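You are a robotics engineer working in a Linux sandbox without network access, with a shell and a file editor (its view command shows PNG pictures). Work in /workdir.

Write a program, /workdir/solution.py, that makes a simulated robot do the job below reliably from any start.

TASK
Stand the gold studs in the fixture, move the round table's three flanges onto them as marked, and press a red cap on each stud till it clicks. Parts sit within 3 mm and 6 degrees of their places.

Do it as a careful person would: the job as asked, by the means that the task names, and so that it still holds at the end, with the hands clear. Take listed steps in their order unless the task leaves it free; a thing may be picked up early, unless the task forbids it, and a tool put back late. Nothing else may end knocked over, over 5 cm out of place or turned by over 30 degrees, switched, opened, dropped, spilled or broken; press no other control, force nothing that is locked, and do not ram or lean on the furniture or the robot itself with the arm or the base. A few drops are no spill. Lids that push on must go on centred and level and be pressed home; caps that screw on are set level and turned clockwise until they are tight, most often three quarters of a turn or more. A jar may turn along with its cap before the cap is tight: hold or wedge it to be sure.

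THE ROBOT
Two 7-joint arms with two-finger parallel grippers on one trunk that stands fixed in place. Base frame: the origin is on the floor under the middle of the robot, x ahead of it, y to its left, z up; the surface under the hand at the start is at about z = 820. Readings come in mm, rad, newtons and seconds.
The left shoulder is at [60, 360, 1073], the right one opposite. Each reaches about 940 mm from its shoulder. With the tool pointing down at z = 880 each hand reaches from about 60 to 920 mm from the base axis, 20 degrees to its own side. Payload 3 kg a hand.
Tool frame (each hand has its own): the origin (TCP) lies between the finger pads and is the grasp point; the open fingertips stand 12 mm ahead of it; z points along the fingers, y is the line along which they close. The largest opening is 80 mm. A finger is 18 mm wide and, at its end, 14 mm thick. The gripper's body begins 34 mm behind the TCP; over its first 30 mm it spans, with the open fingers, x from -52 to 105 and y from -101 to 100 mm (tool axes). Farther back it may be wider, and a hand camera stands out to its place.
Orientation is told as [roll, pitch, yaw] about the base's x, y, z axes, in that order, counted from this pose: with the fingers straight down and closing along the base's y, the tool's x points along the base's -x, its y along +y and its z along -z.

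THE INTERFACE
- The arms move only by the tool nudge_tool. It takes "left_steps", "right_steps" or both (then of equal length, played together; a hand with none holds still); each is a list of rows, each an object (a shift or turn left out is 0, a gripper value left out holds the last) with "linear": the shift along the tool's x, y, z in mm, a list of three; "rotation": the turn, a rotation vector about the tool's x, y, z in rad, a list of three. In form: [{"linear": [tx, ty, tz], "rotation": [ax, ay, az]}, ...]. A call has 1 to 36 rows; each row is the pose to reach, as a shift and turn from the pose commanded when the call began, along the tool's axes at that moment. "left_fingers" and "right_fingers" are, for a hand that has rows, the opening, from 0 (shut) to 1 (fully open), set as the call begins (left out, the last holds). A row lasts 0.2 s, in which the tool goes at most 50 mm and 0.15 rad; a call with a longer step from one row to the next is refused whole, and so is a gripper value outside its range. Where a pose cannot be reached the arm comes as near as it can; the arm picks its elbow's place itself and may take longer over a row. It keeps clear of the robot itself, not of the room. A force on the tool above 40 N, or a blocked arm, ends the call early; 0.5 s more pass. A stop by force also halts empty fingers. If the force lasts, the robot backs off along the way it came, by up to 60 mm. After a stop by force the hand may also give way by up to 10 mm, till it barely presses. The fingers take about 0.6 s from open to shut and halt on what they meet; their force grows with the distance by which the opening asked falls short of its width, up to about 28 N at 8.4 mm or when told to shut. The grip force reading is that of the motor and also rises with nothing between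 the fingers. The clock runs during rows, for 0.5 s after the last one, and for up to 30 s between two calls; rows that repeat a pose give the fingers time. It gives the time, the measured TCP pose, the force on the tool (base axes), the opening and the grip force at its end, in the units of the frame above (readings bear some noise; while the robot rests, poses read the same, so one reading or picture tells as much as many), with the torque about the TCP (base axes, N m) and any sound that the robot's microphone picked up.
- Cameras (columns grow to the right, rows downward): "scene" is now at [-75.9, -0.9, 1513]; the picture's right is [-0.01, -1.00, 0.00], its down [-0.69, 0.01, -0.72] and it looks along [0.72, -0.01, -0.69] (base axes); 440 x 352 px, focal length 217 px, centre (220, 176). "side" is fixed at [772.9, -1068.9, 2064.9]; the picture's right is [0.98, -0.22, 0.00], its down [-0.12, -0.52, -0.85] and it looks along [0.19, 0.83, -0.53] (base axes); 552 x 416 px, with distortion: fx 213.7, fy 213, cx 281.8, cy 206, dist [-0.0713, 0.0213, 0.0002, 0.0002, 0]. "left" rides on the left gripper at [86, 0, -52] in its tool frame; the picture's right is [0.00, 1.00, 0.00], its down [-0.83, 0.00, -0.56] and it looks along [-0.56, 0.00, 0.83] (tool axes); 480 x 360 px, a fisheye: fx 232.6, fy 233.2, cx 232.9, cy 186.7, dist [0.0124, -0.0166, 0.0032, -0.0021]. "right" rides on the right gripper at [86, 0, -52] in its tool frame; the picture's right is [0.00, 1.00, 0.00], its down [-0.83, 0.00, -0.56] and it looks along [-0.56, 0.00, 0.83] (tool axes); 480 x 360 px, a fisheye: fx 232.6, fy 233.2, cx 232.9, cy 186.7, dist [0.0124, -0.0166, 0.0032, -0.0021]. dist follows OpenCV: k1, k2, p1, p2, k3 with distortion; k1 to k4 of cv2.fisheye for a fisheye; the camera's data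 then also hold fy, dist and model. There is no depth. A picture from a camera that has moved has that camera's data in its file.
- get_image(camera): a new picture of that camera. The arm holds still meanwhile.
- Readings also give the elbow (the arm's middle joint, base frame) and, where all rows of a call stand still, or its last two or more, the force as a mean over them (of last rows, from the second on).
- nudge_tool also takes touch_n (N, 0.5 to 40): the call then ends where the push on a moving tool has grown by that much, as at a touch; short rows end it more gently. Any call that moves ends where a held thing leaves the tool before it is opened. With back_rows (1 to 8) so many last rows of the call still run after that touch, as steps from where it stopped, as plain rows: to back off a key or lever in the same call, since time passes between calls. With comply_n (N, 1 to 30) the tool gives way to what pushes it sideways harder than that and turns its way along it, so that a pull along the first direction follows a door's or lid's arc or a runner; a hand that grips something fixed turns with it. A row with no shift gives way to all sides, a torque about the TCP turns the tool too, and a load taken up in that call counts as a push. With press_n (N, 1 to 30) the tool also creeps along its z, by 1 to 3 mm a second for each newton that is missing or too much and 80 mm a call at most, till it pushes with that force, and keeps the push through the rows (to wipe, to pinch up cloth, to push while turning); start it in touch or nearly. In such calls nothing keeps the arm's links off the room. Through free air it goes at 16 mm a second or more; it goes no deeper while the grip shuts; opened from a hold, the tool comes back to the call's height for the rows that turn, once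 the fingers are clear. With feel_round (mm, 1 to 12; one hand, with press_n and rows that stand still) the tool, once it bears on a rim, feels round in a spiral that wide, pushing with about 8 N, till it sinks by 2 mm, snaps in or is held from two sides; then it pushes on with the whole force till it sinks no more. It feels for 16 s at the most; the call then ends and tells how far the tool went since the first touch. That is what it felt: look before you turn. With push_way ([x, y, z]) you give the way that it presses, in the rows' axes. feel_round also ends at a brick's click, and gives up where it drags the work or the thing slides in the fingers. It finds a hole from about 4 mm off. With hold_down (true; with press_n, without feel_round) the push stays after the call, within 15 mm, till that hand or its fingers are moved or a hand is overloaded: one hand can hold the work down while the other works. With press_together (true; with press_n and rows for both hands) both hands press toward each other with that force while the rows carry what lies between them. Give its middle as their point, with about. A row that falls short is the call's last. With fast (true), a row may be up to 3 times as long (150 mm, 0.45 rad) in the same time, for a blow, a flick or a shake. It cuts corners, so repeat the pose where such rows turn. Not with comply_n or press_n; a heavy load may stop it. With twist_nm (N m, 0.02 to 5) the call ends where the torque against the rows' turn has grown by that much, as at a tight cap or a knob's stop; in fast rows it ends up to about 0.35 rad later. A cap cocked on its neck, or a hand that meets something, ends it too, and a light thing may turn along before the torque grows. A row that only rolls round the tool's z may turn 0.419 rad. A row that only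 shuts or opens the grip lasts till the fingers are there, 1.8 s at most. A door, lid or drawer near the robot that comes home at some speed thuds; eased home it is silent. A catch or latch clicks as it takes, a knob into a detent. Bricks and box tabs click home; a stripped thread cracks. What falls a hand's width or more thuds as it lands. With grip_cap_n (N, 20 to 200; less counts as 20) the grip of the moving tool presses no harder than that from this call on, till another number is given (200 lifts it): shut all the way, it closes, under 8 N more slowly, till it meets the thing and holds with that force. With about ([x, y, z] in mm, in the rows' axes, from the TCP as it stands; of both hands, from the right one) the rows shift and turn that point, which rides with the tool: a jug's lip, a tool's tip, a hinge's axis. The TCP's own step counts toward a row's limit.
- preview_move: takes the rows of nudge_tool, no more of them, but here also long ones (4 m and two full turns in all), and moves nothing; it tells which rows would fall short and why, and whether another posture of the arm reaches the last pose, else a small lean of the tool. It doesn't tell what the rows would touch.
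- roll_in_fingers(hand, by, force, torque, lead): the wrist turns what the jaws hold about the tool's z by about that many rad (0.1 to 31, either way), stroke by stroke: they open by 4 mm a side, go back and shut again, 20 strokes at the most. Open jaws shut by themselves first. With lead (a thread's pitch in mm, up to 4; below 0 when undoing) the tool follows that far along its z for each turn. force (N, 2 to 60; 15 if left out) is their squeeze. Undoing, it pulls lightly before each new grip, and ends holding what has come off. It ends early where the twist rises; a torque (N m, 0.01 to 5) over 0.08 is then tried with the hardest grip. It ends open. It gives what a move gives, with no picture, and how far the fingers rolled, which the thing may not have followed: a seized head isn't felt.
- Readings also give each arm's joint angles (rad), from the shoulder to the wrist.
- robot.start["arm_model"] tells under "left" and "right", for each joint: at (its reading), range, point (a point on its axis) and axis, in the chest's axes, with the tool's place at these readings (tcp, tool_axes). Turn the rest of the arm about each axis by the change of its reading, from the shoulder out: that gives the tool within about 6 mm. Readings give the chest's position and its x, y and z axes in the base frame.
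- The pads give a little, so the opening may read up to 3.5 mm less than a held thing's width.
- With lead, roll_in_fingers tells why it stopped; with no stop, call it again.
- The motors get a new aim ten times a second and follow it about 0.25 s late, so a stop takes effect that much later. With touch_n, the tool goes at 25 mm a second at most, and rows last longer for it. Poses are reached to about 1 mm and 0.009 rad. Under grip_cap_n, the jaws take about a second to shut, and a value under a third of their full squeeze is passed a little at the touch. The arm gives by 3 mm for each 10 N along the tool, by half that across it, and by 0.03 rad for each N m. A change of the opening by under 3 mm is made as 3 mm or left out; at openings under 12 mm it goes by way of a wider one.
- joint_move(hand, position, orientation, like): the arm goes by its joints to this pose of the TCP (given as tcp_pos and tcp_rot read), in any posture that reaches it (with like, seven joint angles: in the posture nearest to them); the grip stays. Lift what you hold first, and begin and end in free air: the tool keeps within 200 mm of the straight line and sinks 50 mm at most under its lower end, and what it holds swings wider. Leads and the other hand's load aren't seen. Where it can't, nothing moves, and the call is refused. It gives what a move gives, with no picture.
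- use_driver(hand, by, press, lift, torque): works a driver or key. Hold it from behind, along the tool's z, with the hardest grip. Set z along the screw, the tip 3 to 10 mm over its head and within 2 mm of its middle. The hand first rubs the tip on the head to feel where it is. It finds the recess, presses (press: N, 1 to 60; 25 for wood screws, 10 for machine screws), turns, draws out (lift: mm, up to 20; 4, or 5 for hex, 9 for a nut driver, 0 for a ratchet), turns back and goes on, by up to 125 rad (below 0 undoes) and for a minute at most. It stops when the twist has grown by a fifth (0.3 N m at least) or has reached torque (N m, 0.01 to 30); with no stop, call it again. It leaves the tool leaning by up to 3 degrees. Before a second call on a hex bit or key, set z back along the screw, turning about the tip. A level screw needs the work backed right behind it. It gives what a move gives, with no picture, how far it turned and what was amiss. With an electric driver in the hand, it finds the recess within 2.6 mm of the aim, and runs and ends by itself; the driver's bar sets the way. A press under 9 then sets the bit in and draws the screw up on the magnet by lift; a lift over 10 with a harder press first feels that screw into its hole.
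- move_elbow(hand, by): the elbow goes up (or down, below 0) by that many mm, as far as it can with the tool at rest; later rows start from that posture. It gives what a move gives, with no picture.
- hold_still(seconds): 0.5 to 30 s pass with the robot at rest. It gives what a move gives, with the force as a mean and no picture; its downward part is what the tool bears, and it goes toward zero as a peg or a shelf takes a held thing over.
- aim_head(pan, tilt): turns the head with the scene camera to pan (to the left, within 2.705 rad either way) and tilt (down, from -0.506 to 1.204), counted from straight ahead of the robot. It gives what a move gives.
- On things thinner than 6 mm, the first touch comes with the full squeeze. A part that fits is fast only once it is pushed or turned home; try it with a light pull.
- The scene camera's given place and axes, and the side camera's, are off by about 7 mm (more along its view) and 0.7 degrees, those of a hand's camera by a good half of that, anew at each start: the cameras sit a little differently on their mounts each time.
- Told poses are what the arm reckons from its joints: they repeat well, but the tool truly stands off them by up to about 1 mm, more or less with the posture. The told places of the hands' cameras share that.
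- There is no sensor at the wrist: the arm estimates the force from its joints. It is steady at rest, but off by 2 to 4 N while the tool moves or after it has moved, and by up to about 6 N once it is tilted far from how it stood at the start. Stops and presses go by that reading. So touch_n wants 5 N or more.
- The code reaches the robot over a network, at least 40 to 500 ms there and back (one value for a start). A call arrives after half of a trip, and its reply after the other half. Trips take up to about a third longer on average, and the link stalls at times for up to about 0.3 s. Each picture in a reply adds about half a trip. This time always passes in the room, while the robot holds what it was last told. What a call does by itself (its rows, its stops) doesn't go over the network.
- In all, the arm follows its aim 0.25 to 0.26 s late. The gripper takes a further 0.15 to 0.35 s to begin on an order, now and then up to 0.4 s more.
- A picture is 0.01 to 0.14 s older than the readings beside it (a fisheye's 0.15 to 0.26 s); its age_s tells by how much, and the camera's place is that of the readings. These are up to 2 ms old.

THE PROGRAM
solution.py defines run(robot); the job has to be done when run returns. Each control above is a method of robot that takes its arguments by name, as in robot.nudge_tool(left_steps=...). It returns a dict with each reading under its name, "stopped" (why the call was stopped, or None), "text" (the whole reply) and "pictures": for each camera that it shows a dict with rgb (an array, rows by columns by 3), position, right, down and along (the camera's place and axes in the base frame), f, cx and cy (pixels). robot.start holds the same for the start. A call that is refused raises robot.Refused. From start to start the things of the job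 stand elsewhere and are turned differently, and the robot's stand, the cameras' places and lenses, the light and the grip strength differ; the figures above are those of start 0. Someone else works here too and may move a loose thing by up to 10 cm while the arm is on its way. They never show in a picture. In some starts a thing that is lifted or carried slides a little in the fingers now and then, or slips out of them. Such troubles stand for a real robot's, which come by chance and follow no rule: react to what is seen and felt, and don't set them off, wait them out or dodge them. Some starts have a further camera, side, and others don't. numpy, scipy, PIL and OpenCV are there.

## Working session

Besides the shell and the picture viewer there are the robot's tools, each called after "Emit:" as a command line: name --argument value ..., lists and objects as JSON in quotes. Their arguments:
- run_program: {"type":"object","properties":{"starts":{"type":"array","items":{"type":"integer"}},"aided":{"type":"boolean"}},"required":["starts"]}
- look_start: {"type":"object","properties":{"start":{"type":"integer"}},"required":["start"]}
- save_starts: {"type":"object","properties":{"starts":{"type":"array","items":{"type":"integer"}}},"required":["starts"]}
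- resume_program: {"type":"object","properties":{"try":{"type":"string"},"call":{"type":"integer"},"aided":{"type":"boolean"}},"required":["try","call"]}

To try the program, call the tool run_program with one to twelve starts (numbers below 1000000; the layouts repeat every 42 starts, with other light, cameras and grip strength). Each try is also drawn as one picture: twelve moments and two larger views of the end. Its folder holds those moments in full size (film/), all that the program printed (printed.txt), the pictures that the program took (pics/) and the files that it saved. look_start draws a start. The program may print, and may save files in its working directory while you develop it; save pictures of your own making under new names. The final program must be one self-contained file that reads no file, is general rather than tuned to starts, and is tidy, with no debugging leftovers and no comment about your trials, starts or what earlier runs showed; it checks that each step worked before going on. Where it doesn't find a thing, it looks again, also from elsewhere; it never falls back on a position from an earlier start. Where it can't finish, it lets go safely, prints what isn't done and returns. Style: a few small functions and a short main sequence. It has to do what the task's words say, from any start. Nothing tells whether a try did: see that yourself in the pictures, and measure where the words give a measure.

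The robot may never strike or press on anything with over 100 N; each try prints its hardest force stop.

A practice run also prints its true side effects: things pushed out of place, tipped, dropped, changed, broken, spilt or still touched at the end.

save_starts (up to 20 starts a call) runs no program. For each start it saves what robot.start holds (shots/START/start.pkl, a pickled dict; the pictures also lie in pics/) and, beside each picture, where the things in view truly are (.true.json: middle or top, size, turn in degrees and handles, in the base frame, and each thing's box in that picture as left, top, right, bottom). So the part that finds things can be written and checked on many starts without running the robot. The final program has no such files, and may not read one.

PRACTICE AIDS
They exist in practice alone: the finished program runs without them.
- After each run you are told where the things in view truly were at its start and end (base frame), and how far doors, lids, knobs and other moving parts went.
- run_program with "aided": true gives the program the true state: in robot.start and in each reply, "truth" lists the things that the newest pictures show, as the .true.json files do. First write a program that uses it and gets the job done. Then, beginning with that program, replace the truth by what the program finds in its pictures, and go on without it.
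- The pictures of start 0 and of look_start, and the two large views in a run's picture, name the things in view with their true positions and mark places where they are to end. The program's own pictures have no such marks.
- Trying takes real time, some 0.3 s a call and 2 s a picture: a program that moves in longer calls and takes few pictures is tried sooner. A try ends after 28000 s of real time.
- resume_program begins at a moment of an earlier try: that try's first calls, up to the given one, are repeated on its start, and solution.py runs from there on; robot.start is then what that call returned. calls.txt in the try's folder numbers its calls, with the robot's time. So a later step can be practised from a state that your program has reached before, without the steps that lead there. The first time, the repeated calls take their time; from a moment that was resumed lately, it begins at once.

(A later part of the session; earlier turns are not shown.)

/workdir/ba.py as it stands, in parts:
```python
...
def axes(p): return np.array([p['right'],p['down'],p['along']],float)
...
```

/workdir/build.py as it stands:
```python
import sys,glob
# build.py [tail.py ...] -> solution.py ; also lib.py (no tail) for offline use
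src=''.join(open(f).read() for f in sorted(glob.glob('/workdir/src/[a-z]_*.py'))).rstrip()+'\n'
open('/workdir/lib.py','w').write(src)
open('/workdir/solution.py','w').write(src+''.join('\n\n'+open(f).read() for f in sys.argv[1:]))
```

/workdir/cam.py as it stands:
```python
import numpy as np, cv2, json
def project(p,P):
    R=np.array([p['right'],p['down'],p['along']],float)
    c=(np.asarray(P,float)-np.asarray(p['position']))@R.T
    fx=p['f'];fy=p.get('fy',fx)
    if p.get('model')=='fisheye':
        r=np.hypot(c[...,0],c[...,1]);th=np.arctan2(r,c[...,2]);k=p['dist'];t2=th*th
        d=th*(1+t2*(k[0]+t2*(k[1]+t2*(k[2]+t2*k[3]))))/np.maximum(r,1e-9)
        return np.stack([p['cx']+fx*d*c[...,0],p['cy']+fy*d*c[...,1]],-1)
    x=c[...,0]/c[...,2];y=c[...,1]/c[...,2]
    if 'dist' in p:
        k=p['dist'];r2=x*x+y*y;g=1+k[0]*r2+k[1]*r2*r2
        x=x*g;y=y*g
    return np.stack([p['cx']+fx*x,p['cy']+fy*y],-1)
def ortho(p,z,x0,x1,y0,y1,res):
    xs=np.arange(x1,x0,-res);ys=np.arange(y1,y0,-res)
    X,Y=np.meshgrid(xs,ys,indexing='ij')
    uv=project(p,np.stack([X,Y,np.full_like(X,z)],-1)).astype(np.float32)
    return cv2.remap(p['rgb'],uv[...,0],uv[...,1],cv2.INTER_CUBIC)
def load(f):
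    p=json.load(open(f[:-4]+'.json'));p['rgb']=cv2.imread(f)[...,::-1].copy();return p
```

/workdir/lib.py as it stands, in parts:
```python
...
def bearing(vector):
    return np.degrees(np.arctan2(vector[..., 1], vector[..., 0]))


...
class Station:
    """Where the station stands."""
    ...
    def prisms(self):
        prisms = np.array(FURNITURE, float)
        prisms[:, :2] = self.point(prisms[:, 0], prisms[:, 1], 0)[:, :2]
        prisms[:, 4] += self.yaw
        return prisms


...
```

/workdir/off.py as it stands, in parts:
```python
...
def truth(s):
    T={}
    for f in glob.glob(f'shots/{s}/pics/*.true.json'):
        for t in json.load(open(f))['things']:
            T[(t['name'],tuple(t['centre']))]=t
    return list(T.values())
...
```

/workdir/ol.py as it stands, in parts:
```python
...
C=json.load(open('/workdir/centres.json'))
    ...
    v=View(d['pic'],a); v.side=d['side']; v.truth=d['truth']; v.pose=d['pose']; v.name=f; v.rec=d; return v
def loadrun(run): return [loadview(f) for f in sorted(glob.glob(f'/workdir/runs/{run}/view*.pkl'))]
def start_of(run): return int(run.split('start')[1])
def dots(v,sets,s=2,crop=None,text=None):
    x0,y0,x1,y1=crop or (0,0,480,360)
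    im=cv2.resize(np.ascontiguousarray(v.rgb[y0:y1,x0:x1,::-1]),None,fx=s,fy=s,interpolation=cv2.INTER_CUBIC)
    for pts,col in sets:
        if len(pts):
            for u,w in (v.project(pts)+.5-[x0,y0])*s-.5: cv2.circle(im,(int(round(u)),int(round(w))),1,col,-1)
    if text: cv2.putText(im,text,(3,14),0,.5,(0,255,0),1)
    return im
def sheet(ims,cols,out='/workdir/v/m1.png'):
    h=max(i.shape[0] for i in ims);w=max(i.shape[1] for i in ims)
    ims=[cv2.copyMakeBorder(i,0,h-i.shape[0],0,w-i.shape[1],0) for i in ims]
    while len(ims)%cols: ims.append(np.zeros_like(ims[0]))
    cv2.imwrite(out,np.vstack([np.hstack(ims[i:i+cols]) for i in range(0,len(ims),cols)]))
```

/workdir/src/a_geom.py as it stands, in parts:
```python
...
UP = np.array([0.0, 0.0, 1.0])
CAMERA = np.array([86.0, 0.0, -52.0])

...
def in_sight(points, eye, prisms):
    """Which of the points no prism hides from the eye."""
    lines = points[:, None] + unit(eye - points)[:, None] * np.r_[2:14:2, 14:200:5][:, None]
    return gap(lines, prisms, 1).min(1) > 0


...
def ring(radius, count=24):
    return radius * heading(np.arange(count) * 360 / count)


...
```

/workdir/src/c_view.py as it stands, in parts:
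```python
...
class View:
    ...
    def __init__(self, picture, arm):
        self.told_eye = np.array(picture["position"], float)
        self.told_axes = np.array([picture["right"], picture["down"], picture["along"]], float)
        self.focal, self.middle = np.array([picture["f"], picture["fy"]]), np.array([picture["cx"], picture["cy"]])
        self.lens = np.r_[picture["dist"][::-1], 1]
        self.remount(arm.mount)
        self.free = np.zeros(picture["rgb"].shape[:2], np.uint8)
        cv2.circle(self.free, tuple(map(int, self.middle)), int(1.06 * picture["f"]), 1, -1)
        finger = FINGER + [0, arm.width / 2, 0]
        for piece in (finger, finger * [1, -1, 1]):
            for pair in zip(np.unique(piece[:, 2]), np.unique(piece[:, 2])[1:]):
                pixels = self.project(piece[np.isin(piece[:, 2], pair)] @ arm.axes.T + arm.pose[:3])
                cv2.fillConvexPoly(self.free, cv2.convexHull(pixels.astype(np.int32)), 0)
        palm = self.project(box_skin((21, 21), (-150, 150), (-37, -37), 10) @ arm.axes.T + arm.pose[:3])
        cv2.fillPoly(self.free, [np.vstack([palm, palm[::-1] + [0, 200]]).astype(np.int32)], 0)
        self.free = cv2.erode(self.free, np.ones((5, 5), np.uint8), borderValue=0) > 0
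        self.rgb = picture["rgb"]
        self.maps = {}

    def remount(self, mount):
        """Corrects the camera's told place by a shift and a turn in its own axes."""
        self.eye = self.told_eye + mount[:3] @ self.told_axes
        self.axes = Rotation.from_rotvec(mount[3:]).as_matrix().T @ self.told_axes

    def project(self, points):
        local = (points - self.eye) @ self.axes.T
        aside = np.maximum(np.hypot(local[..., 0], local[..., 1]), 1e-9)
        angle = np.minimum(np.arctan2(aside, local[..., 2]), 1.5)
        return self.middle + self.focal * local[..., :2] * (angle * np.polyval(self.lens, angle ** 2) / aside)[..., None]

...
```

```bash
cd /workdir
cat > t_stats.py <<'E'
from ol import *
from off import truth
ALL={}
for s in range(42):
    T={(t['name'],tuple(t['centre'])):t for t in truth(s)}
    for r in glob.glob(f'runs/01[89]_start{s}'):
        for f in glob.glob(r+'/view*.pkl'):
            for t in pickle.load(open(f,'rb'))['truth']: T[t['name'],tuple(t['centre'])]=t
    P=[]
    for t in T.values():
        if t['name'] in('gold stud','red thread cap') or t['name'].split()[0] in('brass','copper','blue') and 'flange' in t['name']:
            if not any(q['name']==t['name'] and norm(np.subtract(q['centre'],t['centre']))<4 for q in P): P.append(t)
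    ALL[s]=P; c=np.array(C[str(s)]); o=[]
    for t in P:
        if 'flange' in t['name']: continue
        d=np.array(t['centre'][:2])-c
        if norm(d)<200: o.append('%s(%d,%d°)'%('cap' if 'cap' in t['name'] else 'S' if t['tilt']<20 else 'lyS',norm(d),bearing(d)%360))
    print(s,c,sum(t['name']=='gold stud' for t in P),sum('cap' in t['name'] for t in P),' '.join(o))
json.dump(ALL,open('all_truth.json','w'))
E
python t_stats.py
```

```text
0 [815. 275.] 6 6 lyS(181,182°) S(173,199°)
1 [765. 225.] 6 6 
2 [815. 375.] 6 6 S(153,197°)
3 [715 175] 6 6 cap(167,197°) S(136,221°)
4 [865. 325.] 6 6 S(145,189°)
5 [865. 175.] 6 6 S(180,215°)
6 [765 175] 6 6 S(180,200°) cap(153,216°)
7 [865 275] 6 6 S(179,207°) S(137,226°)
8 [765. 125.] 6 6 S(137,222°)
9 [865. 325.] 6 6 S(157,183°) cap(194,236°)
10 [865 275] 6 6 cap(197,244°)
11 [865. 175.] 6 6 cap(195,217°)
12 [715 275] 6 6 S(171,235°) cap(174,217°) cap(170,173°)
13 [865. 175.] 6 5 
14 [815.  75.] 6 6 S(145,210°) cap(181,197°)
15 [865. 125.] 6 6 S(173,238°)
16 [865. 225.] 6 6 S(150,210°)
17 [765. 225.] 6 6 cap(183,230°)
18 [865. 225.] 6 6 S(163,212°)
19 [765. 325.] 6 6 cap(186,226°) S(128,212°)
20 [765 275] 6 6 cap(178,221°)
21 [815. 275.] 6 6 S(155,211°) S(128,194°)
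22 [815. 275.] 6 6 S(189,203°)
23 [915. 275.] 6 6 S(163,192°)
24 [765. 225.] 6 6 S(149,207°)
25 [765 325] 6 6 
26 [865 325] 6 6 cap(163,203°) cap(191,226°)
27 [815. 175.] 6 6 S(158,201°)
28 [815. 275.] 6 6 S(197,243°)
29 [715 275] 6 6 S(182,213°)
30 [915. 125.] 6 6 S(161,224°) S(123,206°)
31 [865 325] 6 6 S(160,229°) cap(188,217°)
32 [715 275] 6 6 S(196,208°)
33 [865. 225.] 6 6 S(190,223°) S(191,202°)
34 [715. 175.] 6 6 
35 [765. 325.] 6 6 cap(164,224°)
36 [815. 125.] 6 6 cap(149,200°)
37 [915. 225.] 6 6 
38 [915. 325.] 6 6 S(150,216°)
39 [815 275] 6 6 S(177,211°)
40 [815 275] 6 6 S(149,234°) cap(171,224°) S(121,198°)
41 [815 275] 6 6 cap(175,214°) S(139,230°)
```

```bash
cd /workdir; python - <<'E'
import re
s=open('src/a_geom.py').read()
s=s.replace("CAMERA = np.array([86.0, 0.0, -52.0])","CAMERA = np.array([86.4, 0.0, -51.65])\nCAMERA_AXES = np.array([[0, 1, 0], [-0.8268, 0, -0.5625], [-0.5625, 0, 0.8268]])")
open('src/a_geom.py','w').write(s)
s=open('src/c_view.py').read()
s=s.replace('''        self.told_eye = np.array(picture["position"], float)
        self.told_axes = np.array([picture["right"], picture["down"], picture["along"]], float)
''','''        self.told_eye, self.told_axes = arm.pose[:3] + arm.axes @ CAMERA, CAMERA_AXES @ arm.axes.T
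''')
open('src/c_view.py','w').write(s)
E
python build.py; python t_ba.py tcp >/dev/null; cat > t1.py <<'E'
from ol import *
MO=pickle.load(open('mounts.pkl','rb')); ALL=json.load(open('all_truth.json'))
runs=sorted(r.split('/')[-1] for r in glob.glob('runs/019_*')); D={}
ims=[]
for r in runs:
    V=loadrun(r); S=Station(np.array([*C[str(start_of(r)%42)],0.]),0.)
    for v in V:
        v.remount(MO[r,v.side]); s=cv2.GaussianBlur(v.rgb.astype(np.float32),(0,0),.6); s/=np.median(s[v.free],0)
        for t in ALL[str(start_of(r))]:
            c=np.array(t['centre']); P=c[None] if 'flange' not in t['name'] else c+ring(29,12)+3*UP
            if norm(c-v.eye)>330: continue
            P=P[in_sight(P,v.eye,S.prisms())]
            for u in v.project(P).round().astype(int):
                if 0<=u[0]<480 and 0<=u[1]<360 and v.free[u[1],u[0]]: D.setdefault(t['name'],[]).append(s[u[1],u[0]])
    if len(V)>14: ims+=[dots(V[i],[],1) for i in (3,14)]
for k,a in D.items():
    a=np.array(a); r,g,b=a.T; top=a.max(1)+.35
    print(k,len(a),'r-g',np.percentile((r-g)/top,[5,25,50,75,95]),'g-b',np.percentile((g-b)/top,[5,25,50,75,95]))
sheet(ims[:20],4)
E
python t1.py
```

```text
gold stud 288 r-g [0.09 0.11 0.12 0.13 0.15] g-b [0.32 0.34 0.35 0.37 0.39]
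blue flange 1044 r-g [-0.14 -0.12 -0.1  -0.08 -0.04] g-b [-0.39 -0.36 -0.34 -0.3  -0.19]
red thread cap 320 r-g [0.43 0.5  0.53 0.57 0.61] g-b [-0.02 -0.01 -0.    0.01  0.02]
brass flange 277 r-g [0.06 0.08 0.09 0.11 0.12] g-b [0.2  0.3  0.33 0.36 0.38]
copper flange 142 r-g [0.08 0.28 0.32 0.34 0.35] g-b [0.1  0.15 0.16 0.16 0.17]
```

View /workdir/v/m1.png

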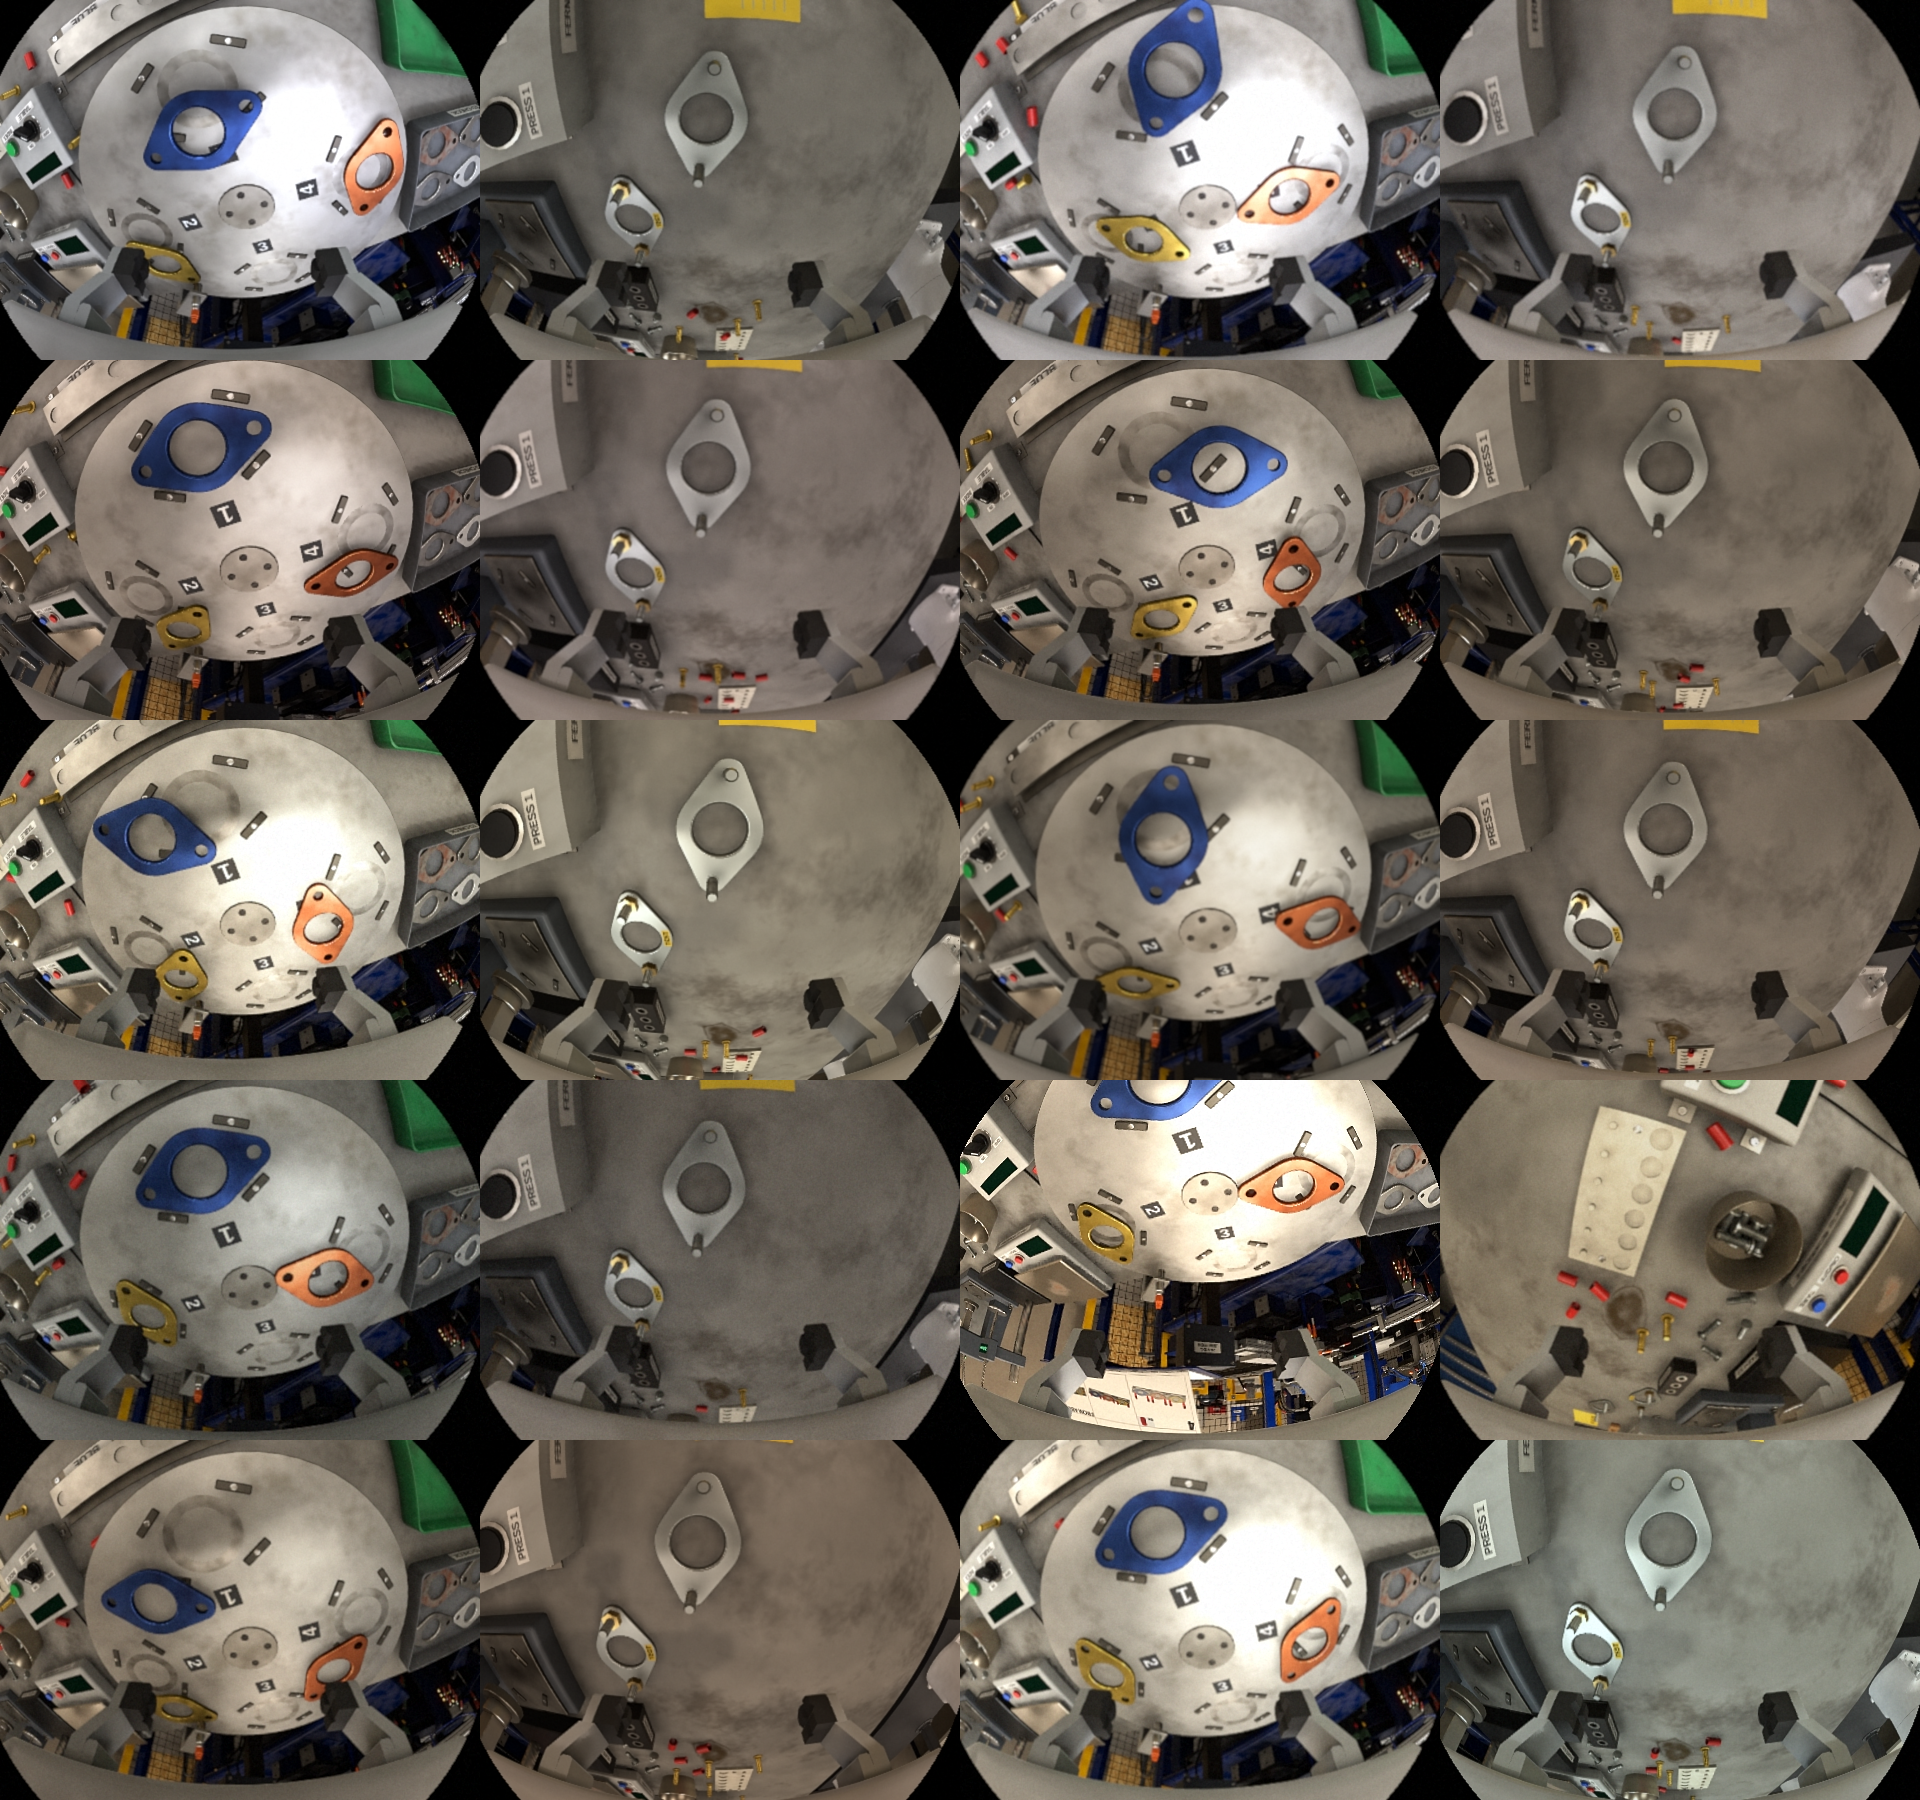

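```bash
cd /workdir; cat > t1.py <<'E'
from ol import *
runs=sorted(r.split('/')[-1] for r in glob.glob('runs/019_*')); ims=[]
for r in runs:
    V=loadrun(r)
    if len(V)<17: continue
    for i in (13,14):
        v=V[i]; s=cv2.GaussianBlur(v.rgb.astype(np.float32),(0,0),.8); s/=np.median(s[v.free],0); R,G,B=np.moveaxis(s,2,0); top=s.max(2)+.35
        m=(B-R)/top*14
        x0,y0=(130,20) if i==14 else (140,50)
        ims.append(np.hstack([v.rgb[y0:y0+190,x0:x0+190,::-1],np.dstack([np.clip(m*150+60,0,255).astype(np.uint8)[y0:y0+190,x0:x0+190]]*3)]))
sheet(ims,4)
E
python t1.py
```

```text
(no output)
```

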